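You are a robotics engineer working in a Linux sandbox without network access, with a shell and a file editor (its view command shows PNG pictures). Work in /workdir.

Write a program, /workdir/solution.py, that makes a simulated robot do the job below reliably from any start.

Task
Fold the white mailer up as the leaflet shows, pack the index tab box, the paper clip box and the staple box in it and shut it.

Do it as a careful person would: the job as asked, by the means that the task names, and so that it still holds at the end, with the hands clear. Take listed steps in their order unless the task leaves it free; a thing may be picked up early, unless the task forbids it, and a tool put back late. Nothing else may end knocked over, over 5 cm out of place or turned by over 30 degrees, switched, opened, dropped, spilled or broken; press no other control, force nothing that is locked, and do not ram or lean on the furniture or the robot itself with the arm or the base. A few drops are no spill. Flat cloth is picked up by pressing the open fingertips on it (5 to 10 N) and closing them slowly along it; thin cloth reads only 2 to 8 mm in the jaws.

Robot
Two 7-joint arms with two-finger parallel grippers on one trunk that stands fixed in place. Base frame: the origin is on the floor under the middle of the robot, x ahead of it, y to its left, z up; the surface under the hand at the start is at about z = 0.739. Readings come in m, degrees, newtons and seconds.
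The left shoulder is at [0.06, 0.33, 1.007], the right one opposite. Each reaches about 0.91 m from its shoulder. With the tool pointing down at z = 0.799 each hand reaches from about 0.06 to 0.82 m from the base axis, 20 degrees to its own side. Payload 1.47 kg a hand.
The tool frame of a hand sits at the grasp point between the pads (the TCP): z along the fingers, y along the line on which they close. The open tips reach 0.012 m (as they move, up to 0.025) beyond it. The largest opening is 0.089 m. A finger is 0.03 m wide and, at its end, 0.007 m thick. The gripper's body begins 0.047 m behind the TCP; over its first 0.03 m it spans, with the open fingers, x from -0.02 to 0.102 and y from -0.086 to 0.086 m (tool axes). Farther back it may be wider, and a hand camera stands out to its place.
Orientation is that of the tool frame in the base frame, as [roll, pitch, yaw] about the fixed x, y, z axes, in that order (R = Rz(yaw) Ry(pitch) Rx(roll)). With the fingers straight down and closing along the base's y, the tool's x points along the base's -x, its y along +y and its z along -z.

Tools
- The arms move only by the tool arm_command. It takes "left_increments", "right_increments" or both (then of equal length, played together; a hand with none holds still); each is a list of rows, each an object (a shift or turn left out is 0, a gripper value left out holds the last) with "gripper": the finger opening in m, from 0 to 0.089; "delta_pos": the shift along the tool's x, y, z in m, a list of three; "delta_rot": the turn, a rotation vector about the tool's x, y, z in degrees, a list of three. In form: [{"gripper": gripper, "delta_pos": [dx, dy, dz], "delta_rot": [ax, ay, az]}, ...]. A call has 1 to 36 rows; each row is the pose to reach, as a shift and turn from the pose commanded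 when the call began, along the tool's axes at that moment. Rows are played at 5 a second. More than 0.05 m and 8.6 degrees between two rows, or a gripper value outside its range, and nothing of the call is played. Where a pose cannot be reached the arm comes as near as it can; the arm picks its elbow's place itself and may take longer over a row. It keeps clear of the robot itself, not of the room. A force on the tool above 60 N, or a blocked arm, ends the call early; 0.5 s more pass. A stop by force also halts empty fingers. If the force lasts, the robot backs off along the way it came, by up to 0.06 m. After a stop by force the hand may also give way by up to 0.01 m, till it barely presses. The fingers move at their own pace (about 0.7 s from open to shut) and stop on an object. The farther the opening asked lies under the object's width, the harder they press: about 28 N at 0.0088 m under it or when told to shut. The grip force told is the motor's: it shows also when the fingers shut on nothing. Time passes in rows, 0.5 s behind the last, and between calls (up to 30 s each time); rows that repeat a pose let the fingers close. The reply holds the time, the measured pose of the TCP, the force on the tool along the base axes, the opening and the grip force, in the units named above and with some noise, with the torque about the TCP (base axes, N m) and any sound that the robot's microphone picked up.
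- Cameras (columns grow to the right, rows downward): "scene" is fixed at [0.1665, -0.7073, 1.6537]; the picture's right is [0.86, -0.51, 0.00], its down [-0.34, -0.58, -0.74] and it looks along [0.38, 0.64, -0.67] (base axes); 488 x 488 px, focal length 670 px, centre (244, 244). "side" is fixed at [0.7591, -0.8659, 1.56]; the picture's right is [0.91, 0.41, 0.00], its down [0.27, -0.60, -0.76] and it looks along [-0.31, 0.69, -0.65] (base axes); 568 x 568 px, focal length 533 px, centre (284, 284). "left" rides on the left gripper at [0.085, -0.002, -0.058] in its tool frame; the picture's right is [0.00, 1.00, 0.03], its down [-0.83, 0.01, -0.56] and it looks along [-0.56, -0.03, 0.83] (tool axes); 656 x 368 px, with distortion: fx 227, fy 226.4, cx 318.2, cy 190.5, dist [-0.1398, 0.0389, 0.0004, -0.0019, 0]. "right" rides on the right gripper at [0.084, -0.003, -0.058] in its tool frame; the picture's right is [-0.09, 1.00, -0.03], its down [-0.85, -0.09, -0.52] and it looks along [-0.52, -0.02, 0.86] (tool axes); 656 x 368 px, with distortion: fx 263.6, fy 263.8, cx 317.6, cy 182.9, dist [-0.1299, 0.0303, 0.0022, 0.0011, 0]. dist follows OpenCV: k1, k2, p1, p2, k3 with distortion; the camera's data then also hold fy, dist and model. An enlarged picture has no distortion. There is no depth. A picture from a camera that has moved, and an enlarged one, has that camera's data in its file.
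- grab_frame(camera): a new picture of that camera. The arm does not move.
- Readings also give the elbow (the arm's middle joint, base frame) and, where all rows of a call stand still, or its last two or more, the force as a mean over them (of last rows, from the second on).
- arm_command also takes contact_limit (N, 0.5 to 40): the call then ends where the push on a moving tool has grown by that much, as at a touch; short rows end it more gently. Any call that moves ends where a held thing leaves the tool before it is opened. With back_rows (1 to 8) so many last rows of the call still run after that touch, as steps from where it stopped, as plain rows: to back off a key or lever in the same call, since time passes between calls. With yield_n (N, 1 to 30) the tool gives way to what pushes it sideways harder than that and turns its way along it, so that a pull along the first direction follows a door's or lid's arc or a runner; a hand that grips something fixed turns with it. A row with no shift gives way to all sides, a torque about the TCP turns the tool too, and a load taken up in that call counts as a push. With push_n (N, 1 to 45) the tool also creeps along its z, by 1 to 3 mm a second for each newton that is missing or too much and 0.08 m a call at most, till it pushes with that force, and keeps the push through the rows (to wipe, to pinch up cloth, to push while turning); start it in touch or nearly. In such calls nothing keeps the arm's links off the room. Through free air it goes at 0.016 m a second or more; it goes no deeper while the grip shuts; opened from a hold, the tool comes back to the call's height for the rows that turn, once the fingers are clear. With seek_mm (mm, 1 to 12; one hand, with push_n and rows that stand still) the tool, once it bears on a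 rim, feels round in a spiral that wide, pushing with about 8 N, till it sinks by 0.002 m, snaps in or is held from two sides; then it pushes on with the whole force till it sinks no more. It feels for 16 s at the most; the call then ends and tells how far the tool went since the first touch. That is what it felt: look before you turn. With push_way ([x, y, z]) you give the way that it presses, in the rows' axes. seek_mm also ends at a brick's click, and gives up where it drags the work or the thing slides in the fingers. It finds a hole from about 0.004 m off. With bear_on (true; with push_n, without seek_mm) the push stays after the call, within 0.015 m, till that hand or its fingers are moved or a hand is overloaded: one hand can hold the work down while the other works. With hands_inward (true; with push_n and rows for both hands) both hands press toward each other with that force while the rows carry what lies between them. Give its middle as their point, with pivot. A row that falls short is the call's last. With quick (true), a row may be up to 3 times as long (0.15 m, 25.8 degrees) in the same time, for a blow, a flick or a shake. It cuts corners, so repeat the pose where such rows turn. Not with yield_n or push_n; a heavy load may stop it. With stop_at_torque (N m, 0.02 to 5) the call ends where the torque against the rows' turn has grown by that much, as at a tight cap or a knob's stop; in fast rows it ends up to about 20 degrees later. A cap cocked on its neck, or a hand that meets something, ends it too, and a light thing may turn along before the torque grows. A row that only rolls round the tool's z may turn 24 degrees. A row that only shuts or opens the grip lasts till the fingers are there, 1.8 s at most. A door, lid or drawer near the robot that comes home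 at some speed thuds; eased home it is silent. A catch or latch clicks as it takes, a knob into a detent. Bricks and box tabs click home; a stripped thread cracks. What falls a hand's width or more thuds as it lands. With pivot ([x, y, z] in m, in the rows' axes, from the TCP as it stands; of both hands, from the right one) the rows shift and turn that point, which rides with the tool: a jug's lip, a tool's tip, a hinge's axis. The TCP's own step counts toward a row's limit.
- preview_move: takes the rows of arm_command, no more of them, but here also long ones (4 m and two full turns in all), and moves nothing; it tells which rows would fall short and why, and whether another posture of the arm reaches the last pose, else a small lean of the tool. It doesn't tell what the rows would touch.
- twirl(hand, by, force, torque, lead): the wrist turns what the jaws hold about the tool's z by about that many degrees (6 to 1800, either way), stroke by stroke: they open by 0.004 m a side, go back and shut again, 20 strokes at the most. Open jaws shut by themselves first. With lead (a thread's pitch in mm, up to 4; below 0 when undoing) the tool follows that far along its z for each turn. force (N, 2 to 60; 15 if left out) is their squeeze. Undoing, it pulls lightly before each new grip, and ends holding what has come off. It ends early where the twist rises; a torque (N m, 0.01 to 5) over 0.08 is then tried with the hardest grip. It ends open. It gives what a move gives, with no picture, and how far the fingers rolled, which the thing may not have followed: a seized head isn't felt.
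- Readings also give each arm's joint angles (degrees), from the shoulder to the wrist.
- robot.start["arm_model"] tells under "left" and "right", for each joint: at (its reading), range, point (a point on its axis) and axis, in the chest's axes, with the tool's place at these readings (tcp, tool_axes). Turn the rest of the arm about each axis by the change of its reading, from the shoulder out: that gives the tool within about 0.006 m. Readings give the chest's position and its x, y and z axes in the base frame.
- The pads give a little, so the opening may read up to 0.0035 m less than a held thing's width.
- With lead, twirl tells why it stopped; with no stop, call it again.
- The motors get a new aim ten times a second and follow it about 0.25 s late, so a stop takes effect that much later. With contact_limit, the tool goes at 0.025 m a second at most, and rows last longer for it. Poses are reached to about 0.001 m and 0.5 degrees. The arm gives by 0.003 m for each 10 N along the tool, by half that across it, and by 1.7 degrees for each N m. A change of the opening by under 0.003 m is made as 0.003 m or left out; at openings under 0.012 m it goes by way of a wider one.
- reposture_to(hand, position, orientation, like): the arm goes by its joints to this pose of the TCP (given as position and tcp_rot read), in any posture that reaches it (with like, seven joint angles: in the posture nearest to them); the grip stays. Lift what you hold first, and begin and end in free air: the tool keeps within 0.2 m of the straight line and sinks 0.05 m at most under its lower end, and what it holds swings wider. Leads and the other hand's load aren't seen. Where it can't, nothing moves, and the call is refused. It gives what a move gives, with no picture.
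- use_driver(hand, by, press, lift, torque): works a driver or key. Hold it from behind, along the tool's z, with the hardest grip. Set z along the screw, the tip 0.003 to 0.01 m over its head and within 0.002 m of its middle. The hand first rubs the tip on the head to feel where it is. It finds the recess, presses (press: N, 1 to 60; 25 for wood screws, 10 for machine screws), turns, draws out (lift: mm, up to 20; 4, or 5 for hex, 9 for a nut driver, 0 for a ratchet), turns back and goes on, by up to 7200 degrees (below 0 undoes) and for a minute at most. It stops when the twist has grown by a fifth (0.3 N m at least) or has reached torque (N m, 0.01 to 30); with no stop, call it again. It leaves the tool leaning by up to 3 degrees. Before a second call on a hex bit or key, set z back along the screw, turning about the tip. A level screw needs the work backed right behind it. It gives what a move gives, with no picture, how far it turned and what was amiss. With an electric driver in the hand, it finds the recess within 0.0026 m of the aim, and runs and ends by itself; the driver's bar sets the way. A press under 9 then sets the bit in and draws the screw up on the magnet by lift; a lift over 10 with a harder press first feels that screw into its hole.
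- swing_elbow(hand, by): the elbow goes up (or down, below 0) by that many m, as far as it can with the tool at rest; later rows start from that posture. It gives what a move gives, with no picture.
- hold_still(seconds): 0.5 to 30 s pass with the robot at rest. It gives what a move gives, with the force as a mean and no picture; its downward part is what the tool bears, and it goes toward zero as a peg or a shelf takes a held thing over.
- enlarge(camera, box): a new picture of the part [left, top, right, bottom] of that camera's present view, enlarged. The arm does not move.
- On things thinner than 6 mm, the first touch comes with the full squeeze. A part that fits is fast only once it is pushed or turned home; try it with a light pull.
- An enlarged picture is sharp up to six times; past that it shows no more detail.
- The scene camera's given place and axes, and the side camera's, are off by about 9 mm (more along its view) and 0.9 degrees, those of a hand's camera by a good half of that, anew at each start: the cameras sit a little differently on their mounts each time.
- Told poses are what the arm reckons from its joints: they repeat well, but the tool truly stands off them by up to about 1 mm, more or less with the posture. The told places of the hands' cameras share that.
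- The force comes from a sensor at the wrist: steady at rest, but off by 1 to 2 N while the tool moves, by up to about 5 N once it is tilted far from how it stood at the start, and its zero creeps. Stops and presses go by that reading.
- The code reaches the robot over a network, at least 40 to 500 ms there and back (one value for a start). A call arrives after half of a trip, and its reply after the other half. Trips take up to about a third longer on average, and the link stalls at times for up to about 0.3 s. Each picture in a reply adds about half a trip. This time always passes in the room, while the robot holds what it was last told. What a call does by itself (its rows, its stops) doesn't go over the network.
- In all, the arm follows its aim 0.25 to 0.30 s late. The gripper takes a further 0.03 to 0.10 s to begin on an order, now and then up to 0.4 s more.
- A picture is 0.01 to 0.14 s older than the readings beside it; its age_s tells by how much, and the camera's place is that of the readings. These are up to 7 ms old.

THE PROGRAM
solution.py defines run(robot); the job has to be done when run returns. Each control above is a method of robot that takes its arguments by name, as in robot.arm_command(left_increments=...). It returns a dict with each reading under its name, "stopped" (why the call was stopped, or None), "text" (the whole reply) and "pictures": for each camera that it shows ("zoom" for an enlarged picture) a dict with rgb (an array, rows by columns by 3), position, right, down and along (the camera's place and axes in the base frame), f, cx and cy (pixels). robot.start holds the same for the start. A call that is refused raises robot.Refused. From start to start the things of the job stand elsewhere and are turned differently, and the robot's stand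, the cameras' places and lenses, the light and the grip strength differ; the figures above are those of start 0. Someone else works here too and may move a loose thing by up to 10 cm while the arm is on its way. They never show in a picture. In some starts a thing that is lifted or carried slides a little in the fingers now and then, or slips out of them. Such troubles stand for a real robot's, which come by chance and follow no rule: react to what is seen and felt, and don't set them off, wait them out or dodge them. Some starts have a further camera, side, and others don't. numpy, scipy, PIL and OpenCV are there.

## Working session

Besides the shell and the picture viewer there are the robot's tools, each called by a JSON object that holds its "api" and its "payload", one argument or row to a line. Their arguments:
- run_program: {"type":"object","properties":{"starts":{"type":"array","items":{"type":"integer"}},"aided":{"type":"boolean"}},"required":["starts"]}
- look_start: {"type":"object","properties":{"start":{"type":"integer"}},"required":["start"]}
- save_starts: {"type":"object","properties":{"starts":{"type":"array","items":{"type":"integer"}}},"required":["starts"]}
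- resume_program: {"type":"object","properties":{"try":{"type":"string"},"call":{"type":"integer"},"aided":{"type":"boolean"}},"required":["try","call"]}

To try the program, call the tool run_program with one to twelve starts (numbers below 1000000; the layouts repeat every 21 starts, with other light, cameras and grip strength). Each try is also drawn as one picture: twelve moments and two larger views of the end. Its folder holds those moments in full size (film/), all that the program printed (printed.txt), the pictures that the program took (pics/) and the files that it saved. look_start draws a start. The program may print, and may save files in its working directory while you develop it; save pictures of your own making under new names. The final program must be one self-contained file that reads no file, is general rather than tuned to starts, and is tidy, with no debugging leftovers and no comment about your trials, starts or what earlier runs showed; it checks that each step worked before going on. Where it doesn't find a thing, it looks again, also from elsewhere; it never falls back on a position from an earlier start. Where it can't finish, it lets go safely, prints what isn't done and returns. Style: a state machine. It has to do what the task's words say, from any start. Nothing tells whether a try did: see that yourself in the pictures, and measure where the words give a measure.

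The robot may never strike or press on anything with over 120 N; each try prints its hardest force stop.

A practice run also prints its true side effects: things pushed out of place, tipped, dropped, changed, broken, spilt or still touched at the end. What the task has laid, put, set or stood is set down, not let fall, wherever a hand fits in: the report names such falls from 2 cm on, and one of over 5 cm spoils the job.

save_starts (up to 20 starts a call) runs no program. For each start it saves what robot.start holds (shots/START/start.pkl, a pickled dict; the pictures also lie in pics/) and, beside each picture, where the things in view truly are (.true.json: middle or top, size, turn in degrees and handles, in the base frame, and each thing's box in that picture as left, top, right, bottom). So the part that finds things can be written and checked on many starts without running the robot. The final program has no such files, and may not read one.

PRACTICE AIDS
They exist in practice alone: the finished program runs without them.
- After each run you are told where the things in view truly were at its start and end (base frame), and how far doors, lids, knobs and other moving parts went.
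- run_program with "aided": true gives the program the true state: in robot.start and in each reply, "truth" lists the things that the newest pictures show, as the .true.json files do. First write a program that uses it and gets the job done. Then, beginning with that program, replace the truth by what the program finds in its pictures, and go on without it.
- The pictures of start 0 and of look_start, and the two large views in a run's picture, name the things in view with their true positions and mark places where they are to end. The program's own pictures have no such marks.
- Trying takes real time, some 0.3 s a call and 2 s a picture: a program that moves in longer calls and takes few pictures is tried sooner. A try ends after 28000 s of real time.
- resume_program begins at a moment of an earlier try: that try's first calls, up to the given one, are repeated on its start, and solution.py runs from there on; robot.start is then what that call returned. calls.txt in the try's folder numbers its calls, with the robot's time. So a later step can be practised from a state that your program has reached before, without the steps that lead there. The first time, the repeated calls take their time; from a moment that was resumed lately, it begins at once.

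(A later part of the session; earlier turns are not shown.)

```bash
cd /workdir && cat src/g_pack.py
```

```text
# ---------------------------------------------------------------- the small boxes

CARRY = 0.035                           # how far a box is lifted on its way over the desk
SPARE, GRIP = 0.022, -0.001             # the opening less a box's width, on the way to it and holding it
BACK = 0.009                            # slides a long box up to the back wall: the tuck flap needs a gap in front
PACK_LEAN = 6                           # keeps the wrist off the open lid
CAMERA_BLOCK = ((0.02, -0.025, -0.13), (0.125, 0.025, -0.04))


class Grasp(namedtuple('Grasp', 'side camera lean tilt offset')):
    """A way to take a box: the camera's bearing from its length, the wrist's lean towards the
    camera and its tilt across, and the fingers' offset towards the camera."""

    def width(self, box):
        return box.size[0 if self.camera % 180 else 1]

    def pose(self, box, spare=0, lift=0):
        turn = rot(UP, self.camera)
        R = turn @ rot(X, self.tilt) @ hand_axes(0, self.lean, 0)
        z = (0.002 if self.tilt else 0.0045) + FINGER[0] * abs(R[2, 0]) + (self.width(box) / 2 + 0.012) * abs(R[2, 1])
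        pose = box.pose(turn @ X * self.offset + UP * (z + lift), R, self.width(box))
        return pose._replace(g=min(pose.g + spare, WIDEST))


PACKING_GRASPS = [Grasp(side, camera, PACK_LEAN, 0, 0.012) for side, camera in product(SIDES, (0, 180))]
ALL_GRASPS = [Grasp(side, camera, lean, tilt, offset * np.sign(lean)) for side, camera, lean, tilt, offset in product(
    SIDES, (0, 90, 180, 270), (20, 10, 0, -10, -20, -30, -40, -50, -56), (0, -8, 8), (-0.008, 0.012))]


def best_grasp(scene, hands, box, grasps):
    """The easiest of these grasps that is within reach and clear of the other things, or None."""
    others = [scene.mailer] + [other for other in scene.boxes.values() if other.name != box.name]
    points = np.concatenate([thing.edges()[0] for thing in others])
    points = points[points[:, 2] > scene.mailer['z'] + 0.005]
    costs = {}
    for grasp in grasps:
        arm, pose = hands[grasp.side], grasp.pose(box, SPARE)
        if not arm.reaches(pose) or grasp.width(box) > 0.076:
            continue
        local, blocks = (points - pose.p) @ pose.R, [*hand_blocks(pose.g), CAMERA_BLOCK]
        if not any(((local > low) & (local < high)).all(axis=1).any() for low, high in blocks):
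            stretch, roll = arm.strain(pose)
            room = scene.plan.read(scene.margin, pose.p + np.array([X * 0.11, Y * 0.08, Y * -0.08]) @ pose.R.T).min()
            costs[grasp] = (abs(grasp.lean) / 30 + abs(grasp.tilt) / 4 + grasp.camera % 180 / 120 + roll / 150
                            + 5 * abs(stretch - 0.3) + 15 * abs(grasp.offset) + 30 * max(0, 0.04 - room))
    return min(costs, key=costs.get, default=None)


def parking_place(scene, hands, box, grasp):
    """The box on the nearest free patch of desk from where it can be packed later."""
    plan, arm = scene.plan, hands[grasp.side]
    apart = plan.distance_to(other.outline() for other in scene.boxes.values() if other.name != box.name)
    radius = norm(box.size[:2]) / 2
    lack = (np.maximum(radius + 0.048 - work_zone(scene), 0) + np.maximum(radius + 0.055 - apart, 0)
            + np.maximum(radius + 0.03 - scene.margin, 0) * 2)[::2, ::2].ravel()
    places = plan.points[::2, ::2].reshape(-1, 3)
    for place in places[np.argsort(norm(places - box.origin) + 30 * lack)]:
        turn = bearing(place - arm.shoulder) - bearing(box.origin - arm.shoulder)
        parked = box.altered(dict(zip('xyz', place), yaw=box['yaw'] + turn))
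        out = min(norm((place - hands[side].shoulder)[:2]) for side in SIDES)
        if 0.3 < out < 0.65 and arm.reaches(grasp.pose(parked)):
            return parked
    raise Failure('there is no room to put the %s aside' % box.name)


def rest(side):
    return Pose(np.array([0.38, side * 0.42, 1.0]), hand_axes(0), 0)


def round_tray(scene, side, goal):
    """A hand's way to a pose before the tray, from wherever it is beside or behind it."""
    mailer, arm = scene.mailer, scene.hands[side]
    x, y, _ = mailer.to_own(arm.aim.p)
    out = 0.27 * (side if abs(x) < 0.1 else np.sign(x))
    aside = [arm.shifted(mailer.axes @ X * (out - x))] if abs(x) < 0.25 and y > -0.05 else []
    corner = [goal._replace(p=np.r_[mailer.to_base([out, -0.16, 0])[:2], goal.p[2]])] if y > -0.15 else []
    return aside + corner + [goal]


def reach_for(scene, hands, name, grasps):
    """Bring open jaws round a box, and follow it if it is moved. Returns the grasp, or None."""
    def has_stayed():
        found = scene.boxes[name]
        found.state['yaw'] = box['yaw'] + wrap(2 * (found['yaw'] - box['yaw'])) / 2
        return norm(found.to_base(X / 20) - box.to_base(X / 20)) < 0.008

    grasp = None
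    for _ in range(7):
        box = scene.boxes[name]
        last, grasp = grasp, grasp and best_grasp(scene, hands, box, [grasp]) or best_grasp(scene, hands, box, grasps)
        if not grasp:
            return None
        side = grasp.side
        if grasp != last:
            scene.rise()
            hands.fly({-side: [rest(-side)]})
            hands.unwind(side, hands[side].drawn_in(grasp.pose(box, SPARE, scene.headroom() - box['z'])))
        hands.fly({side: [grasp.pose(box, SPARE, 0.05)]})
        if not scene.sees_box(name, side):
            scene.rise()
            grasp = None
            if not any(scene.locate_box(name, views) for views in scene.look_round()):
                raise Failure('the %s is not to be seen' % name)
        elif has_stayed():
            box = scene.boxes[name]
            hands.fly({side: [grasp.pose(box, SPARE, 0.022)]})
            blocked = hands.go(side, grasp.pose(box, SPARE), step=0.005, contact_limit=5)
            hidden = in_tray(scene, box)
            if (hidden or scene.sees_box(name, side) and has_stayed()) and not blocked:
                scene.boxes[name] = box.altered(dict(scale=max(box['scale'], scene.boxes[name]['scale'])))
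                return grasp
            hands.fly({side: [grasp.pose(box, SPARE, 0.05)]})
    raise Failure('the jaws did not get round the %s' % name)


def pick_up(hands, box, grasp):
    """The jaws close in small steps till they just hold the box: their full squeeze crushes light cartons."""
    arm, spare, felt = hands[grasp.side], 0.0033, False
    while spare > -0.006:
        hands.go(grasp.side, *(grasp.pose(box, spare + more) for more in (0.004, 0, 0)))
        felt |= arm.squeeze > FELT
        if arm.squeeze > 2 * FELT and hands.mean_squeeze(arm) > HOLDS:
            box.state['scale'] *= (arm.aim.g - GRIP) / grasp.width(box)
            return hands.go(grasp.side, grasp.pose(box, GRIP, CARRY), step=0.015, carrying=True)
        spare -= 0.0001 if felt else 0.00025
    raise Failure('the fingers missed the %s' % box.name)


def set_down(hands, box, grasp):
    """Lower the box till it bears on what is under it, and open the fingers."""
    arm = hands[grasp.side]
    hands.go(grasp.side, grasp.pose(box, GRIP, 0.007), step=0.015, carrying=True)
    hands.go(grasp.side, grasp.pose(box, GRIP, -0.005), step=0.0015, carrying=True, contact_limit=3)
    hands.go(grasp.side, arm.shifted(0, grasp.width(box) + 0.01))


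def park(scene, hands, name):
    grasp = reach_for(scene, hands, name, ALL_GRASPS)
    if not grasp:
        raise Failure('the %s is out of reach' % name)
    box = scene.boxes[name]
    parked = parking_place(scene, hands, box, grasp)
    pick_up(hands, box, grasp)
    parked.state['scale'] = box['scale']
    hands.go(grasp.side, grasp.pose(parked, GRIP, CARRY), carrying=True)
    set_down(hands, parked, grasp)
    scene.boxes[name] = parked
    hands.fly({grasp.side: [grasp.pose(parked, 0.01, 0.06)]})
    if not scene.sees_box(name, grasp.side):
        raise Failure('the %s is not where it was put' % name)


def make_room(scene, hands):
    """Move the boxes that lie where the blank or the hands have to go, or too far off to be packed."""
    for _ in range(6):
        zone = work_zone(scene)
        in_the_way = [box for box in scene.boxes.values() if scene.plan.read(zone, box.outline()).min() < 0.025
                      or not best_grasp(scene, hands, box, PACKING_GRASPS)]
        if not in_the_way:
            return scene.rise()
        park(scene, hands, max(in_the_way, key=lambda box: bool(best_grasp(scene, hands, box, ALL_GRASPS))).name)
    raise Failure('a box stays in the way')


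def keep_order(scene, hands):
    """Between two steps: put aside a box that has come into the way of the folding, and draw a strayed mailer back."""
    folding = ('inner', -1) not in scene.mailer.locked
    names = intruders(scene) if folding else set()
    if not names and not has_strayed(scene):
        return
    hands.let_go()
    if folding:
        scene.rise()
        for _ in scene.look_round():
            names |= intruders(scene)
    for name in sorted(names):
        if best_grasp(scene, hands, scene.boxes[name], ALL_GRASPS):
            park(scene, hands, name)
    scene.find_again()
    if has_strayed(scene):
        draw_mailer(scene, hands)


def stack_height(scene):
    return BOARD + sum(box['height'] * box['scale'] for box in scene.packed)


def in_tray(scene, box):
    return (abs(scene.mailer.to_own(box.origin)[:2]) < (0.08, 0.05)).all()


def lies_packed(scene, hands, name, side):
    """Look into the tray: does the box lie there, and leave the wings and the tuck flap their room?"""
    mailer = scene.mailer
    above = partial(mailer.pose, R=hand_axes(-90, PACK_LEAN, -90), g=0.06)
    hands.fly({side: [above([0, -0.03, 0.116])]})
    scene.locate()
    hands.fly({side: [above([0, -0.11, 0.166])]})
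    for z in stack_height(scene), BOARD:
        likely = scene.boxes[name].altered(dict(zip('xyz', mailer.to_base(UP * z)), yaw=mailer['yaw'] + 90))
        box = find_box(likely, scene.views, mailer)
        if sureness(box, scene.views, mailer) > scene.SURE and in_tray(scene, box):
            scene.boxes[name] = box
            x, y, _ = mailer.to_own(box.edges()[0]).T
            return abs(x).max() < 0.075 and y.min() > -0.047
    return False


def lower_into_tray(scene, hands, name, grasp):
    """Stack the held box in the tray, with its length from front to back."""
    mailer, box, side, floor = scene.mailer, scene.boxes[name], grasp.side, stack_height(scene)

    def at(y, z):
        return box.altered(dict(zip('xyz', mailer.to_base([0, y, z])), yaw=mailer['yaw'] - 90 - grasp.camera))

    if not in_tray(scene, box):
        way = round_tray(scene, side, grasp.pose(at(-0.13, CARRY), GRIP))
        hands.go(side, *way, grasp.pose(at(-0.12, 0.078), GRIP), carrying=True)
    for _ in range(3):
        hands.go(side, grasp.pose(at(-0.003, 0.078), GRIP), carrying=True)
        seen = at(-0.003, 0.078)
        held = seen.origin
        scene.locate()
        fit(seen, scene.views[SIDES.index(side):][:1], dict(x=0.004, y=0.004), (16, 8, 3), behind=mailer)
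        grasp = grasp._replace(offset=grasp.offset + (seen.origin - held) @ mailer.axes[:, 1])
        hands.go(side, grasp.pose(at(-0.001, 0.074), GRIP), step=0.01, carrying=True)
        touched = hands.go(side, grasp.pose(at(0, 0.055), GRIP), grasp.pose(at(0.001, floor + 0.007), GRIP),
                           step=0.005, carrying=True, contact_limit=8)
        if not touched or hands[side].tip()[2] < mailer['z'] + floor + 0.02:
            set_down(hands, at(BACK, floor), grasp)
            return hands.fly({side: [grasp.pose(at(y, z), 0.01) for y, z in ((BACK, floor + 0.02), (-0.005, 0.075))]})
    hands.go(side, *(grasp.pose(at(y, 0.078), GRIP) for y in (0, -0.16)), carrying=True)
    scene.boxes[name] = at(-0.16, 0)
    set_down(hands, scene.boxes[name], grasp)
    raise Failure('it catches on the tray')


def pack(scene, hands, name):
    if name in scene.carried:
        scene.turn_hands({1: scene.mailer.pose([0.2, -0.11, 0], hand_axes(-90))})
        hands.fly({1: [scene.mailer.pose([0, -0.11, 0.166], hand_axes(-90))]})
    if name not in scene.carried or not lies_packed(scene, hands, name, 1):
        grasp = reach_for(scene, hands, name, PACKING_GRASPS)
        if not grasp and not in_tray(scene, scene.boxes[name]):
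            park(scene, hands, name)
            grasp = reach_for(scene, hands, name, PACKING_GRASPS)
        if not grasp:
            raise Failure('it cannot be taken from above')
        pick_up(hands, scene.boxes[name], grasp)
        scene.carried.add(name)
        lower_into_tray(scene, hands, name, grasp)
        if not lies_packed(scene, hands, name, grasp.side):
            raise Failure('it is not seen in its place')
    scene.packed.append(scene.boxes[name])
```

{"api": "run_program", "payload": {
  "starts": [357,358,359,360,361,362,363,364,365,366,367,368]
}}

```text
start 357: the program ran to its end; ended at 900 s after 595 calls; force stops 0; side effects: none; picture: runs/139_start357/film.png
truly, at the start (base frame, m): white mailer middle [0.637, -0.007, 0.741], turned 119.0 degrees; index tab box middle [0.604, -0.235, 0.748], turned 167.0 degrees; white mailer inside top [0.633, -0.009, 0.742], turned 119.0 degrees; paper clip box middle [0.72, -0.268, 0.748], turned 164.0 degrees; staple box middle [0.624, 0.3, 0.747], turned 29.0 degrees; white mailer left lid wing middle [0.537, -0.183, 0.741], turned to 0.0 degrees (shut 90.0, open 0.0); white mailer tuck flap middle [0.415, -0.128, 0.741], turned to -0.0 degrees (shut 90.0, open 0.0); white mailer lid middle [0.486, -0.09, 0.741], turned to -0.0 degrees (shut 90.0, open 0.0); white mailer right back ear middle [0.508, 0.052, 0.741], turned to 0.0 degrees (shut 90.0, open 0.0); white mailer right inner wall middle [0.543, 0.166, 0.741], turned to 0.0 degrees (shut 90.0, open 0.0); white mailer left back ear middle [0.617, -0.148, 0.741], turned to 0.0 degrees (shut 90.0, open 0.0); white mailer right wall top middle [0.559, 0.135, 0.741], turned to 0.0 degrees (shut 90.0, open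 0.0); white mailer right lid wing middle [0.436, 0.004, 0.741], turned to 0.0 degrees (shut 90.0, open 0.0); white mailer back wall middle [0.561, -0.049, 0.741], turned to -0.0 degrees (shut 90.0, open 0.0); white mailer right outer wall middle [0.577, 0.103, 0.741], turned to -0.0 degrees (shut 90.0, open 0.0); white mailer left outer wall middle [0.697, -0.118, 0.741], turned to -0.0 degrees (shut 90.0, open 0.0)
truly, at the end (base frame, m): white mailer middle [0.436, -0.002, 0.741], turned 89.0 degrees; index tab box middle [0.431, 0.0, 0.751], turned 179.0 degrees; white mailer inside top [0.432, -0.002, 0.742], turned 89.0 degrees; paper clip box middle [0.431, -0.002, 0.768], turned 179.0 degrees; staple box middle [0.431, -0.002, 0.784], turned -1.0 degrees; white mailer left wall top middle [0.435, -0.092, 0.806], turned to 93.8 degrees (shut 90.0, open 0.0); white mailer right wall top middle [0.437, 0.088, 0.806], turned to 92.5 degrees (shut 90.0, open 0.0); white mailer left front ear middle [0.466, -0.092, 0.772], turned to 89.5 degrees (shut 90.0, open 0.0); white mailer right front ear middle [0.468, 0.088, 0.772], turned to 89.5 degrees (shut 90.0, open 0.0); white mailer left outer wall middle [0.435, -0.096, 0.774], turned to 89.6 degrees (shut 90.0, open 0.0); white mailer right outer wall middle [0.437, 0.092, 0.774], turned to 89.6 degrees (shut 90.0, open 0.0); white mailer left inner wall middle [0.435, -0.088, 0.774], turned to 85.6 degrees (shut 90.0, open 0.0); white mailer left lid wing middle [0.434, -0.084, 0.78], turned to 89.0 degrees (shut 90.0, open 0.0); white mailer right inner wall middle [0.437, 0.084, 0.774], turned to 86.9 degrees (shut 90.0, open 0.0); white mailer right lid wing middle [0.436, 0.08, 0.78], turned to 89.1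 degrees (shut 90.0, open 0.0); white mailer left back ear middle [0.406, -0.092, 0.772], turned to 89.5 degrees (shut 90.0, open 0.0)
truly, parts that move: white mailer left lid wing turns from 90 (shut) to 0 (open) degrees: 0 at the start, 0 to 98.5 on the way, 89 at the end; white mailer tuck flap turns from 90 (shut) to 0 (open) degrees: -0 at the start, -1.8 to 111.5 on the way, 88.2 at the end; white mailer lid turns from 90 (shut) to 0 (open) degrees: -0 at the start, -8.9 to 91.4 on the way, 91.4 at the end; white mailer right back ear turns from 90 (shut) to 0 (open) degrees: 0 at the start, -20.6 to 172 on the way, 89.5 at the end; white mailer right inner wall turns from 90 (shut) to 0 (open) degrees: 0 at the start, 0 to 110.4 on the way, 86.9 at the end; white mailer left back ear turns from 90 (shut) to 0 (open) degrees: 0 at the start, -20.6 to 170.2 on the way, 89.5 at the end; white mailer right wall top turns from 90 (shut) to 0 (open) degrees: 0 at the start, 0 to 98.3 on the way, 92.5 at the end; white mailer right lid wing turns from 90 (shut) to 0 (open) degrees: 0 at the start, 0 to 95.8 on the way, 89.1 at the end
The mailer is folded, packed and shut.

start 358: the program ran to its end; ended at 1092 s after 596 calls; force stops 0; side effects: none; picture: runs/139_start358/film.png
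truly, at the start (base frame, m): white mailer middle [0.577, -0.094, 0.745], turned 62.0 degrees; index tab box middle [0.614, -0.349, 0.751], turned 115.0 degrees; white mailer inside top [0.574, -0.092, 0.746], turned 62.0 degrees; paper clip box middle [0.732, -0.202, 0.753], turned -155.0 degrees; staple box middle [0.749, 0.296, 0.752], turned 57.0 degrees; white mailer left inner wall middle [0.483, -0.267, 0.745], turned to 0.0 degrees (shut 90.0, open 0.0); white mailer left wall top middle [0.5, -0.236, 0.745], turned to 0.0 degrees (shut 90.0, open 0.0); white mailer left front ear middle [0.598, -0.234, 0.745], turned to -0.0 degrees (shut 90.0, open 0.0); white mailer left outer wall middle [0.517, -0.205, 0.745], turned to -0.0 degrees (shut 90.0, open 0.0); white mailer left back ear middle [0.448, -0.153, 0.745], turned to 0.0 degrees (shut 90.0, open 0.0); white mailer tuck flap middle [0.355, 0.027, 0.745], turned to -0.0 degrees (shut 90.0, open 0.0); white mailer right lid wing middle [0.477, 0.081, 0.745], turned to 0.0 degrees (shut 90.0, open 0.0); white mailer lid middle [0.426, -0.012, 0.745], turned to -0.0 degrees (shut 90.0, open 0.0); white mailer front wall middle [0.653, -0.135, 0.745], turned to 0.0 degrees (shut 90.0, open 0.0); white mailer back wall middle [0.501, -0.052, 0.745], turned to -0.0 degrees (shut 90.0, open 0.0); white mailer right back ear middle [0.556, 0.047, 0.745], turned to 0.0 degrees (shut 90.0, open 0.0)
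truly, at the end (base frame, m): white mailer middle [0.429, -0.001, 0.745], turned 90.0 degrees; index tab box middle [0.426, 0.0, 0.754], turned 180.0 degrees; white mailer inside top [0.425, -0.001, 0.746], turned 90.0 degrees; paper clip box middle [0.423, -0.002, 0.772], turned 179.0 degrees; staple box middle [0.423, -0.002, 0.789], turned 179.0 degrees; white mailer left wall top middle [0.429, -0.091, 0.81], turned to 93.8 degrees (shut 90.0, open 0.0); white mailer right wall top middle [0.429, 0.089, 0.81], turned to 92.9 degrees (shut 90.0, open 0.0); white mailer left front ear middle [0.46, -0.091, 0.776], turned to 89.5 degrees (shut 90.0, open 0.0); white mailer right front ear middle [0.46, 0.089, 0.776], turned to 89.5 degrees (shut 90.0, open 0.0); white mailer left outer wall middle [0.429, -0.095, 0.778], turned to 89.6 degrees (shut 90.0, open 0.0); white mailer right outer wall middle [0.429, 0.092, 0.778], turned to 89.6 degrees (shut 90.0, open 0.0); white mailer left inner wall middle [0.429, -0.088, 0.778], turned to 85.6 degrees (shut 90.0, open 0.0); white mailer left lid wing middle [0.428, -0.084, 0.784], turned to 89.0 degrees (shut 90.0, open 0.0); white mailer right inner wall middle [0.429, 0.085, 0.778], turned to 86.5 degrees (shut 90.0, open 0.0); white mailer right lid wing middle [0.428, 0.081, 0.784], turned to 89.1 degrees (shut 90.0, open 0.0); white mailer left back ear middle [0.4, -0.091, 0.776], turned to 89.5 degrees (shut 90.0, open 0.0)
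truly, parts that move: white mailer left inner wall turns from 90 (shut) to 0 (open) degrees: 0 at the start, 0 to 108.5 on the way, 85.6 at the end; white mailer left wall top turns from 90 (shut) to 0 (open) degrees: 0 at the start, 0 to 98.9 on the way, 93.8 at the end; white mailer left front ear turns from 90 (shut) to 0 (open) degrees: -0 at the start, -11.2 to 172 on the way, 89.5 at the end; white mailer left outer wall turns from 90 (shut) to 0 (open) degrees: -0 at the start, -0.1 to 90.5 on the way, 89.6 at the end; white mailer left back ear turns from 90 (shut) to 0 (open) degrees: 0 at the start, -14.2 to 172 on the way, 89.5 at the end; white mailer tuck flap turns from 90 (shut) to 0 (open) degrees: -0 at the start, -1.6 to 108.2 on the way, 88.2 at the end; white mailer right lid wing turns from 90 (shut) to 0 (open) degrees: 0 at the start, 0 to 96.6 on the way, 89.1 at the end; white mailer lid turns from 90 (shut) to 0 (open) degrees: -0 at the start, -8.7 to 91.4 on the way, 91.4 at the end
Could not fold the other ears: the panel ('back ear', 1) stands at 77 degrees.
The mailer is folded, packed and shut.

start 359: the program ran to its end; ended at 857 s after 610 calls; force stops 0; side effects: none; picture: runs/139_start359/film.png
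truly, at the start (base frame, m): white mailer middle [0.675, 0.019, 0.75], turned 116.0 degrees; index tab box middle [0.771, -0.277, 0.757], turned -175.0 degrees; white mailer inside top [0.672, 0.018, 0.752], turned 116.0 degrees; paper clip box middle [0.654, 0.344, 0.758], turned 121.0 degrees; staple box middle [0.622, -0.222, 0.757], turned -146.0 degrees; white mailer right lid wing middle [0.475, 0.039, 0.75], turned to 0.0 degrees (shut 90.0, open 0.0); white mailer right back ear middle [0.549, 0.084, 0.75], turned to 0.0 degrees (shut 90.0, open 0.0); white mailer tuck flap middle [0.449, -0.092, 0.75], turned to -0.0 degrees (shut 90.0, open 0.0); white mailer left lid wing middle [0.568, -0.151, 0.75], turned to 0.0 degrees (shut 90.0, open 0.0); white mailer right inner wall middle [0.588, 0.196, 0.75], turned to 0.0 degrees (shut 90.0, open 0.0); white mailer right wall top middle [0.604, 0.165, 0.75], turned to 0.0 degrees (shut 90.0, open 0.0); white mailer right outer wall middle [0.62, 0.132, 0.75], turned to -0.0 degrees (shut 90.0, open 0.0); white mailer lid middle [0.522, -0.056, 0.75], turned to -0.0 degrees (shut 90.0, open 0.0); white mailer left back ear middle [0.649, -0.12, 0.75], turned to 0.0 degrees (shut 90.0, open 0.0); white mailer back wall middle [0.598, -0.019, 0.75], turned to -0.0 degrees (shut 90.0, open 0.0); white mailer right front ear middle [0.701, 0.159, 0.75], turned to -0.0 degrees (shut 90.0, open 0.0)
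truly, at the end (base frame, m): white mailer middle [0.446, -0.003, 0.75], turned 90.0 degrees; index tab box middle [0.436, -0.002, 0.76], turned 180.0 degrees; white mailer inside top [0.442, -0.003, 0.752], turned 90.0 degrees; paper clip box middle [0.436, -0.002, 0.776], turned 179.0 degrees; staple box middle [0.437, -0.003, 0.792], turned 179.0 degrees; white mailer left wall top middle [0.446, -0.093, 0.815], turned to 94.7 degrees (shut 90.0, open 0.0); white mailer right wall top middle [0.447, 0.087, 0.815], turned to 92.5 degrees (shut 90.0, open 0.0); white mailer left front ear middle [0.476, -0.093, 0.782], turned to 89.5 degrees (shut 90.0, open 0.0); white mailer right front ear middle [0.477, 0.087, 0.782], turned to 89.5 degrees (shut 90.0, open 0.0); white mailer left outer wall middle [0.446, -0.096, 0.783], turned to 89.6 degrees (shut 90.0, open 0.0); white mailer right outer wall middle [0.447, 0.091, 0.783], turned to 89.6 degrees (shut 90.0, open 0.0); white mailer left inner wall middle [0.446, -0.09, 0.783], turned to 85.7 degrees (shut 90.0, open 0.0); white mailer left lid wing middle [0.445, -0.086, 0.789], turned to 88.0 degrees (shut 90.0, open 0.0); white mailer right inner wall middle [0.447, 0.084, 0.783], turned to 86.9 degrees (shut 90.0, open 0.0); white mailer right lid wing middle [0.446, 0.08, 0.789], turned to 89.1 degrees (shut 90.0, open 0.0); white mailer left back ear middle [0.416, -0.093, 0.781], turned to 89.5 degrees (shut 90.0, open 0.0)
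truly, parts that move: white mailer right lid wing turns from 90 (shut) to 0 (open) degrees: 0 at the start, -0.2 to 97.7 on the way, 89.1 at the end; white mailer right back ear turns from 90 (shut) to 0 (open) degrees: 0 at the start, -21.4 to 172 on the way, 89.5 at the end; white mailer tuck flap turns from 90 (shut) to 0 (open) degrees: -0 at the start, -1.8 to 114.3 on the way, 88.2 at the end; white mailer left lid wing turns from 90 (shut) to 0 (open) degrees: 0 at the start, -0.1 to 97 on the way, 88 at the end; white mailer right inner wall turns from 90 (shut) to 0 (open) degrees: 0 at the start, 0 to 108.9 on the way, 86.9 at the end; white mailer right wall top turns from 90 (shut) to 0 (open) degrees: 0 at the start, 0 to 99.1 on the way, 92.5 at the end; white mailer right outer wall turns from 90 (shut) to 0 (open) degrees: -0 at the start, -0.1 to 90.4 on the way, 89.6 at the end; white mailer lid turns from 90 (shut) to 0 (open) degrees: -0 at the start, -9.1 to 91.4 on the way, 91.4 at the end
The mailer is folded, packed and shut.

start 360: the program ran to its end; ended at 932 s after 605 calls; force stops 0; side effects: none; picture: runs/139_start360/film.png
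truly, at the start (base frame, m): white mailer middle [0.615, -0.018, 0.738], turned 111.0 degrees; index tab box middle [0.648, -0.339, 0.745], turned -50.0 degrees; white mailer inside top [0.611, -0.019, 0.74], turned 111.0 degrees; paper clip box middle [0.497, 0.319, 0.745], turned -104.0 degrees; staple box middle [0.574, -0.254, 0.744], turned 93.0 degrees; white mailer left lid wing middle [0.493, -0.178, 0.738], turned to 0.0 degrees (shut 90.0, open 0.0); white mailer tuck flap middle [0.379, -0.108, 0.738], turned to -0.0 degrees (shut 90.0, open 0.0); white mailer left back ear middle [0.576, -0.154, 0.738], turned to 0.0 degrees (shut 90.0, open 0.0); white mailer lid middle [0.455, -0.079, 0.738], turned to -0.0 degrees (shut 90.0, open 0.0); white mailer back wall middle [0.534, -0.049, 0.738], turned to -0.0 degrees (shut 90.0, open 0.0); white mailer left outer wall middle [0.66, -0.135, 0.738], turned to -0.0 degrees (shut 90.0, open 0.0); white mailer left wall top middle [0.673, -0.169, 0.738], turned to 0.0 degrees (shut 90.0, open 0.0); white mailer right inner wall middle [0.545, 0.166, 0.738], turned to 0.0 degrees (shut 90.0, open 0.0); white mailer left inner wall middle [0.685, -0.202, 0.738], turned to 0.0 degrees (shut 90.0, open 0.0); white mailer right back ear middle [0.495, 0.058, 0.738], turned to 0.0 degrees (shut 90.0, open 0.0); white mailer right wall top middle [0.557, 0.134, 0.738], turned to 0.0 degrees (shut 90.0, open 0.0)
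truly, at the end (base frame, m): white mailer middle [0.429, 0.0, 0.738], turned 88.0 degrees; index tab box middle [0.423, 0.002, 0.748], turned -2.0 degrees; white mailer inside top [0.425, 0.0, 0.74], turned 88.0 degrees; paper clip box middle [0.422, 0.0, 0.765], turned 177.0 degrees; staple box middle [0.423, 0.0, 0.781], turned -3.0 degrees; white mailer left wall top middle [0.426, -0.09, 0.803], turned to 93.7 degrees (shut 90.0, open 0.0); white mailer right wall top middle [0.432, 0.09, 0.803], turned to 92.5 degrees (shut 90.0, open 0.0); white mailer left front ear middle [0.456, -0.091, 0.77], turned to 89.5 degrees (shut 90.0, open 0.0); white mailer right front ear middle [0.463, 0.089, 0.77], turned to 89.5 degrees (shut 90.0, open 0.0); white mailer left outer wall middle [0.426, -0.094, 0.771], turned to 89.6 degrees (shut 90.0, open 0.0); white mailer right outer wall middle [0.432, 0.093, 0.771], turned to 89.6 degrees (shut 90.0, open 0.0); white mailer left inner wall middle [0.426, -0.087, 0.771], turned to 85.8 degrees (shut 90.0, open 0.0); white mailer left lid wing middle [0.425, -0.083, 0.777], turned to 88.9 degrees (shut 90.0, open 0.0); white mailer right inner wall middle [0.432, 0.086, 0.771], turned to 86.9 degrees (shut 90.0, open 0.0); white mailer right lid wing middle [0.431, 0.082, 0.777], turned to 89.1 degrees (shut 90.0, open 0.0); white mailer left back ear middle [0.396, -0.089, 0.769], turned to 89.5 degrees (shut 90.0, open 0.0)
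truly, parts that move: white mailer left lid wing turns from 90 (shut) to 0 (open) degrees: 0 at the start, -0.1 to 97.4 on the way, 88.9 at the end; white mailer tuck flap turns from 90 (shut) to 0 (open) degrees: -0 at the start, -1.6 to 107.6 on the way, 88.2 at the end; white mailer left back ear turns from 90 (shut) to 0 (open) degrees: 0 at the start, -15.5 to 168.9 on the way, 89.5 at the end; white mailer lid turns from 90 (shut) to 0 (open) degrees: -0 at the start, -8.5 to 91.4 on the way, 91.4 at the end; white mailer back wall turns from 90 (shut) to 0 (open) degrees: -0 at the start, -0 to 143.7 on the way, 91.1 at the end; white mailer left outer wall turns from 90 (shut) to 0 (open) degrees: -0 at the start, -0.1 to 90.5 on the way, 89.6 at the end; white mailer left wall top turns from 90 (shut) to 0 (open) degrees: 0 at the start, 0 to 99.2 on the way, 93.7 at the end; white mailer right inner wall turns from 90 (shut) to 0 (open) degrees: 0 at the start, 0 to 109.1 on the way, 86.9 at the end
The mailer is folded, packed and shut.

start 361: the program ran to its end; ended at 945 s after 594 calls; force stops 0; side effects: none; picture: runs/139_start361/film.png
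truly, at the start (base frame, m): white mailer middle [0.602, -0.057, 0.734], turned 32.0 degrees; index tab box middle [0.856, -0.114, 0.741], turned 180.0 degrees; white mailer inside top [0.6, -0.053, 0.736], turned 32.0 degrees; paper clip box middle [0.651, 0.346, 0.74], turned -43.0 degrees; staple box middle [0.561, -0.268, 0.74], turned 118.0 degrees; white mailer tuck flap middle [0.468, 0.157, 0.734], turned to -0.0 degrees (shut 90.0, open 0.0); white mailer lid middle [0.511, 0.088, 0.734], turned to -0.0 degrees (shut 90.0, open 0.0); white mailer left lid wing middle [0.421, 0.032, 0.734], turned to 0.0 degrees (shut 90.0, open 0.0); white mailer left inner wall middle [0.435, -0.162, 0.734], turned to 0.0 degrees (shut 90.0, open 0.0); white mailer left wall top middle [0.465, -0.143, 0.734], turned to 0.0 degrees (shut 90.0, open 0.0); white mailer left outer wall middle [0.495, -0.124, 0.734], turned to -0.0 degrees (shut 90.0, open 0.0); white mailer back wall middle [0.556, 0.017, 0.734], turned to -0.0 degrees (shut 90.0, open 0.0); white mailer right lid wing middle [0.6, 0.145, 0.734], turned to 0.0 degrees (shut 90.0, open 0.0); white mailer left front ear middle [0.551, -0.189, 0.734], turned to -0.0 degrees (shut 90.0, open 0.0); white mailer left back ear middle [0.46, -0.045, 0.734], turned to 0.0 degrees (shut 90.0, open 0.0); white mailer right back ear middle [0.653, 0.076, 0.734], turned to 0.0 degrees (shut 90.0, open 0.0)
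truly, at the end (base frame, m): white mailer middle [0.445, -0.003, 0.734], turned 89.0 degrees; index tab box middle [0.437, -0.003, 0.744], turned 179.0 degrees; white mailer inside top [0.441, -0.003, 0.736], turned 89.0 degrees; paper clip box middle [0.438, -0.004, 0.76], turned 179.0 degrees; white mailer left wall top middle [0.444, -0.093, 0.799], turned to 94.2 degrees (shut 90.0, open 0.0); white mailer right wall top middle [0.446, 0.087, 0.799], turned to 93.0 degrees (shut 90.0, open 0.0); white mailer right front ear middle [0.476, 0.086, 0.766], turned to 89.5 degrees (shut 90.0, open 0.0); white mailer left outer wall middle [0.444, -0.097, 0.767], turned to 89.6 degrees (shut 90.0, open 0.0); white mailer right outer wall middle [0.446, 0.09, 0.767], turned to 89.6 degrees (shut 90.0, open 0.0); white mailer left inner wall middle [0.444, -0.09, 0.767], turned to 85.2 degrees (shut 90.0, open 0.0); white mailer left lid wing middle [0.442, -0.086, 0.773], turned to 89.0 degrees (shut 90.0, open 0.0); white mailer right inner wall middle [0.446, 0.083, 0.767], turned to 86.4 degrees (shut 90.0, open 0.0); white mailer right lid wing middle [0.444, 0.079, 0.773], turned to 89.1 degrees (shut 90.0, open 0.0); white mailer left back ear middle [0.414, -0.093, 0.765], turned to 89.5 degrees (shut 90.0, open 0.0); white mailer right back ear middle [0.416, 0.087, 0.765], turned to 89.5 degrees (shut 90.0, open 0.0); white mailer lid middle [0.445, -0.003, 0.797], turned to 91.4 degrees (shut 90.0, open 0.0)
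truly, parts that move: white mailer tuck flap turns from 90 (shut) to 0 (open) degrees: -0 at the start, -1.8 to 112.5 on the way, 88.2 at the end; white mailer lid turns from 90 (shut) to 0 (open) degrees: -0 at the start, -8.4 to 91.4 on the way, 91.4 at the end; white mailer left lid wing turns from 90 (shut) to 0 (open) degrees: 0 at the start, 0 to 97.9 on the way, 89 at the end; white mailer left inner wall turns from 90 (shut) to 0 (open) degrees: 0 at the start, 0 to 103.1 on the way, 85.2 at the end; white mailer left wall top turns from 90 (shut) to 0 (open) degrees: 0 at the start, 0 to 99.2 on the way, 94.2 at the end; white mailer left outer wall turns from 90 (shut) to 0 (open) degrees: -0 at the start, -0.1 to 90.5 on the way, 89.6 at the end; white mailer back wall turns from 90 (shut) to 0 (open) degrees: -0 at the start, -0 to 145.1 on the way, 91.2 at the end; white mailer right lid wing turns from 90 (shut) to 0 (open) degrees: 0 at the start, -1 to 96.6 on the way, 89.1 at the end
The mailer is folded, packed and shut.

start 362: the program ran to its end; ended at 1259 s after 724 calls; force stops 0; side effects: none; picture: runs/139_start362/film.png
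truly, at the start (base frame, m): white mailer middle [0.54, -0.046, 0.751], turned -68.0 degrees; index tab box middle [0.886, -0.343, 0.757], turned 169.0 degrees; white mailer inside top [0.543, -0.045, 0.753], turned -68.0 degrees; paper clip box middle [0.524, 0.33, 0.758], turned -17.0 degrees; staple box middle [0.415, -0.259, 0.758], turned -91.0 degrees; white mailer left wall top middle [0.478, 0.104, 0.751], turned to 0.0 degrees (shut 90.0, open 0.0); white mailer left outer wall middle [0.492, 0.071, 0.751], turned to -0.0 degrees (shut 90.0, open 0.0); white mailer left inner wall middle [0.465, 0.136, 0.751], turned to 0.0 degrees (shut 90.0, open 0.0); white mailer left front ear middle [0.418, 0.027, 0.751], turned to -0.0 degrees (shut 90.0, open 0.0); white mailer left back ear middle [0.575, 0.092, 0.751], turned to 0.0 degrees (shut 90.0, open 0.0); white mailer right front ear middle [0.504, -0.184, 0.751], turned to -0.0 degrees (shut 90.0, open 0.0); white mailer front wall middle [0.46, -0.079, 0.751], turned to 0.0 degrees (shut 90.0, open 0.0); white mailer back wall middle [0.62, -0.013, 0.751], turned to -0.0 degrees (shut 90.0, open 0.0); white mailer left lid wing middle [0.658, 0.117, 0.751], turned to 0.0 degrees (shut 90.0, open 0.0); white mailer right wall top middle [0.601, -0.196, 0.751], turned to 0.0 degrees (shut 90.0, open 0.0); white mailer right outer wall middle [0.587, -0.163, 0.751], turned to -0.0 degrees (shut 90.0, open 0.0)
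truly, at the end (base frame, m): white mailer middle [0.439, 0.0, 0.751], turned 90.0 degrees; index tab box middle [0.431, 0.0, 0.76], turned 180.0 degrees; white mailer inside top [0.435, 0.0, 0.753], turned 90.0 degrees; paper clip box middle [0.437, -0.001, 0.777], turned -1.0 degrees; staple box middle [0.439, 0.0, 0.793], turned 180.0 degrees; white mailer left wall top middle [0.439, -0.091, 0.816], turned to 93.8 degrees (shut 90.0, open 0.0); white mailer right wall top middle [0.44, 0.09, 0.816], turned to 92.1 degrees (shut 90.0, open 0.0); white mailer left front ear middle [0.469, -0.091, 0.783], turned to 89.5 degrees (shut 90.0, open 0.0); white mailer right front ear middle [0.47, 0.09, 0.783], turned to 89.5 degrees (shut 90.0, open 0.0); white mailer left outer wall middle [0.439, -0.094, 0.784], turned to 89.6 degrees (shut 90.0, open 0.0); white mailer right outer wall middle [0.44, 0.093, 0.784], turned to 89.6 degrees (shut 90.0, open 0.0); white mailer left inner wall middle [0.439, -0.087, 0.784], turned to 85.7 degrees (shut 90.0, open 0.0); white mailer left lid wing middle [0.438, -0.083, 0.79], turned to 88.9 degrees (shut 90.0, open 0.0); white mailer right inner wall middle [0.44, 0.086, 0.784], turned to 87.2 degrees (shut 90.0, open 0.0); white mailer right lid wing middle [0.439, 0.082, 0.79], turned to 89.1 degrees (shut 90.0, open 0.0); white mailer left back ear middle [0.409, -0.09, 0.782], turned to 89.5 degrees (shut 90.0, open 0.0)
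truly, parts that move: white mailer left wall top turns from 90 (shut) to 0 (open) degrees: 0 at the start, -0.1 to 98.8 on the way, 93.8 at the end; white mailer left outer wall turns from 90 (shut) to 0 (open) degrees: -0 at the start, -0.1 to 90.5 on the way, 89.6 at the end; white mailer left inner wall turns from 90 (shut) to 0 (open) degrees: 0 at the start, 0 to 109.6 on the way, 85.7 at the end; white mailer left front ear turns from 90 (shut) to 0 (open) degrees: -0 at the start, -21.8 to 172 on the way, 89.5 at the end; white mailer left back ear turns from 90 (shut) to 0 (open) degrees: 0 at the start, -22.7 to 170.6 on the way, 89.5 at the end; white mailer right front ear turns from 90 (shut) to 0 (open) degrees: -0 at the start, -21.8 to 172 on the way, 89.5 at the end; white mailer front wall turns from 90 (shut) to 0 (open) degrees: 0 at the start, 0 to 146 on the way, 89.2 at the end; white mailer back wall turns from 90 (shut) to 0 (open) degrees: -0 at the start, -0 to 145.9 on the way, 91.2 at the end
The mailer is folded, packed and shut.

start 363: the program ran to its end; ended at 926 s after 591 calls; force stops 0; side effects: none; picture: runs/139_start363/film.png
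truly, at the start (base frame, m): white mailer middle [0.647, -0.03, 0.738], turned 45.0 degrees; index tab box middle [0.669, 0.376, 0.745], turned 28.0 degrees; white mailer inside top [0.644, -0.027, 0.74], turned 45.0 degrees; paper clip box middle [0.615, -0.296, 0.745], turned 93.0 degrees; staple box middle [0.747, -0.183, 0.745], turned 16.0 degrees; white mailer left front ear middle [0.627, -0.171, 0.738], turned to -0.0 degrees (shut 90.0, open 0.0); white mailer left inner wall middle [0.508, -0.17, 0.738], turned to 0.0 degrees (shut 90.0, open 0.0); white mailer left wall top middle [0.532, -0.145, 0.738], turned to 0.0 degrees (shut 90.0, open 0.0); white mailer left outer wall middle [0.558, -0.119, 0.738], turned to -0.0 degrees (shut 90.0, open 0.0); white mailer front wall middle [0.708, -0.091, 0.738], turned to 0.0 degrees (shut 90.0, open 0.0); white mailer tuck flap middle [0.467, 0.148, 0.738], turned to -0.0 degrees (shut 90.0, open 0.0); white mailer left back ear middle [0.506, -0.051, 0.738], turned to 0.0 degrees (shut 90.0, open 0.0); white mailer lid middle [0.525, 0.091, 0.738], turned to -0.0 degrees (shut 90.0, open 0.0); white mailer left lid wing middle [0.45, 0.016, 0.738], turned to 0.0 degrees (shut 90.0, open 0.0); white mailer right lid wing middle [0.6, 0.166, 0.738], turned to 0.0 degrees (shut 90.0, open 0.0); white mailer back wall middle [0.585, 0.031, 0.738], turned to -0.0 degrees (shut 90.0, open 0.0)
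truly, at the end (base frame, m): white mailer middle [0.425, -0.002, 0.738], turned 89.0 degrees; index tab box middle [0.423, -0.001, 0.748], turned -1.0 degrees; white mailer inside top [0.421, -0.002, 0.74], turned 89.0 degrees; paper clip box middle [0.42, -0.001, 0.764], turned -1.0 degrees; staple box middle [0.421, -0.001, 0.78], turned -1.0 degrees; white mailer left wall top middle [0.424, -0.092, 0.803], turned to 93.5 degrees (shut 90.0, open 0.0); white mailer right wall top middle [0.426, 0.088, 0.803], turned to 92.4 degrees (shut 90.0, open 0.0); white mailer left front ear middle [0.454, -0.092, 0.77], turned to 89.5 degrees (shut 90.0, open 0.0); white mailer right front ear middle [0.457, 0.088, 0.77], turned to 89.5 degrees (shut 90.0, open 0.0); white mailer left outer wall middle [0.424, -0.095, 0.771], turned to 89.6 degrees (shut 90.0, open 0.0); white mailer right outer wall middle [0.427, 0.092, 0.771], turned to 89.6 degrees (shut 90.0, open 0.0); white mailer left inner wall middle [0.424, -0.088, 0.771], turned to 85.9 degrees (shut 90.0, open 0.0); white mailer left lid wing middle [0.422, -0.084, 0.777], turned to 89.0 degrees (shut 90.0, open 0.0); white mailer right inner wall middle [0.426, 0.085, 0.771], turned to 87.0 degrees (shut 90.0, open 0.0); white mailer right lid wing middle [0.425, 0.081, 0.777], turned to 89.1 degrees (shut 90.0, open 0.0); white mailer left back ear middle [0.394, -0.092, 0.769], turned to 89.5 degrees (shut 90.0, open 0.0)
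truly, parts that move: white mailer left front ear turns from 90 (shut) to 0 (open) degrees: -0 at the start, -10.4 to 172 on the way, 89.5 at the end; white mailer left inner wall turns from 90 (shut) to 0 (open) degrees: 0 at the start, 0 to 109 on the way, 85.9 at the end; white mailer left wall top turns from 90 (shut) to 0 (open) degrees: 0 at the start, 0 to 98.9 on the way, 93.5 at the end; white mailer left outer wall turns from 90 (shut) to 0 (open) degrees: -0 at the start, -0.1 to 90.5 on the way, 89.6 at the end; white mailer front wall turns from 90 (shut) to 0 (open) degrees: 0 at the start, 0 to 141.7 on the way, 89.3 at the end; white mailer tuck flap turns from 90 (shut) to 0 (open) degrees: -0 at the start, -1.6 to 106.5 on the way, 88.1 at the end; white mailer left back ear turns from 90 (shut) to 0 (open) degrees: 0 at the start, -13.4 to 168.9 on the way, 89.5 at the end; white mailer lid turns from 90 (shut) to 0 (open) degrees: -0 at the start, -8.7 to 91.5 on the way, 91.5 at the end
The mailer is folded, packed and shut.

start 364: the program ran to its end; ended at 959 s after 600 calls; force stops 0; side effects: none; picture: runs/139_start364/film.png
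truly, at the start (base frame, m): white mailer middle [0.493, -0.097, 0.738], turned 2.0 degrees; index tab box middle [0.63, -0.316, 0.745], turned -8.0 degrees; white mailer inside top [0.493, -0.093, 0.74], turned 2.0 degrees; paper clip box middle [0.85, -0.167, 0.745], turned -2.0 degrees; staple box middle [0.713, 0.242, 0.745], turned -103.0 degrees; white mailer front wall middle [0.496, -0.183, 0.738], turned to 0.0 degrees (shut 90.0, open 0.0); white mailer left front ear middle [0.382, -0.186, 0.738], turned to -0.0 degrees (shut 90.0, open 0.0); white mailer lid middle [0.487, 0.074, 0.738], turned to -0.0 degrees (shut 90.0, open 0.0); white mailer tuck flap middle [0.485, 0.155, 0.738], turned to -0.0 degrees (shut 90.0, open 0.0); white mailer left lid wing middle [0.381, 0.071, 0.738], turned to 0.0 degrees (shut 90.0, open 0.0); white mailer right front ear middle [0.61, -0.179, 0.738], turned to -0.0 degrees (shut 90.0, open 0.0); white mailer left outer wall middle [0.367, -0.101, 0.738], turned to -0.0 degrees (shut 90.0, open 0.0); white mailer back wall middle [0.49, -0.011, 0.738], turned to -0.0 degrees (shut 90.0, open 0.0); white mailer left back ear middle [0.376, -0.016, 0.738], turned to 0.0 degrees (shut 90.0, open 0.0); white mailer right lid wing middle [0.593, 0.078, 0.738], turned to 0.0 degrees (shut 90.0, open 0.0); white mailer left wall top middle [0.331, -0.103, 0.738], turned to 0.0 degrees (shut 90.0, open 0.0)
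truly, at the end (base frame, m): white mailer middle [0.435, -0.001, 0.738], turned 88.0 degrees; index tab box middle [0.434, -0.001, 0.748], turned -1.0 degrees; white mailer inside top [0.431, -0.001, 0.74], turned 88.0 degrees; paper clip box middle [0.433, 0.0, 0.764], turned -1.0 degrees; staple box middle [0.431, -0.002, 0.78], turned 179.0 degrees; white mailer left wall top middle [0.432, -0.092, 0.803], turned to 93.8 degrees (shut 90.0, open 0.0); white mailer right wall top middle [0.438, 0.089, 0.803], turned to 92.5 degrees (shut 90.0, open 0.0); white mailer left front ear middle [0.463, -0.092, 0.77], turned to 89.5 degrees (shut 90.0, open 0.0); white mailer right front ear middle [0.468, 0.088, 0.77], turned to 89.5 degrees (shut 90.0, open 0.0); white mailer left outer wall middle [0.432, -0.095, 0.771], turned to 89.6 degrees (shut 90.0, open 0.0); white mailer right outer wall middle [0.438, 0.092, 0.771], turned to 89.6 degrees (shut 90.0, open 0.0); white mailer left inner wall middle [0.432, -0.088, 0.771], turned to 85.6 degrees (shut 90.0, open 0.0); white mailer left lid wing middle [0.431, -0.084, 0.777], turned to 89.0 degrees (shut 90.0, open 0.0); white mailer right inner wall middle [0.437, 0.085, 0.771], turned to 86.9 degrees (shut 90.0, open 0.0); white mailer right lid wing middle [0.436, 0.081, 0.777], turned to 89.1 degrees (shut 90.0, open 0.0); white mailer left back ear middle [0.403, -0.091, 0.769], turned to 89.5 degrees (shut 90.0, open 0.0)
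truly, parts that move: white mailer front wall turns from 90 (shut) to 0 (open) degrees: 0 at the start, 0 to 144.4 on the way, 89.2 at the end; white mailer left front ear turns from 90 (shut) to 0 (open) degrees: -0 at the start, -17.3 to 172 on the way, 89.5 at the end; white mailer lid turns from 90 (shut) to 0 (open) degrees: -0 at the start, -8.3 to 91.4 on the way, 91.4 at the end; white mailer tuck flap turns from 90 (shut) to 0 (open) degrees: -0 at the start, -2 to 111.6 on the way, 88.2 at the end; white mailer left lid wing turns from 90 (shut) to 0 (open) degrees: 0 at the start, -0.3 to 97.5 on the way, 89 at the end; white mailer right front ear turns from 90 (shut) to 0 (open) degrees: -0 at the start, -17.3 to 172 on the way, 89.5 at the end; white mailer left outer wall turns from 90 (shut) to 0 (open) degrees: -0 at the start, -0.1 to 90.5 on the way, 89.6 at the end; white mailer back wall turns from 90 (shut) to 0 (open) degrees: -0 at the start, -0 to 144.9 on the way, 91.2 at the end
The mailer is folded, packed and shut.

start 365: the program ran to its end; ended at 983 s after 634 calls; force stops 0; side effects: none; picture: runs/139_start365/film.png
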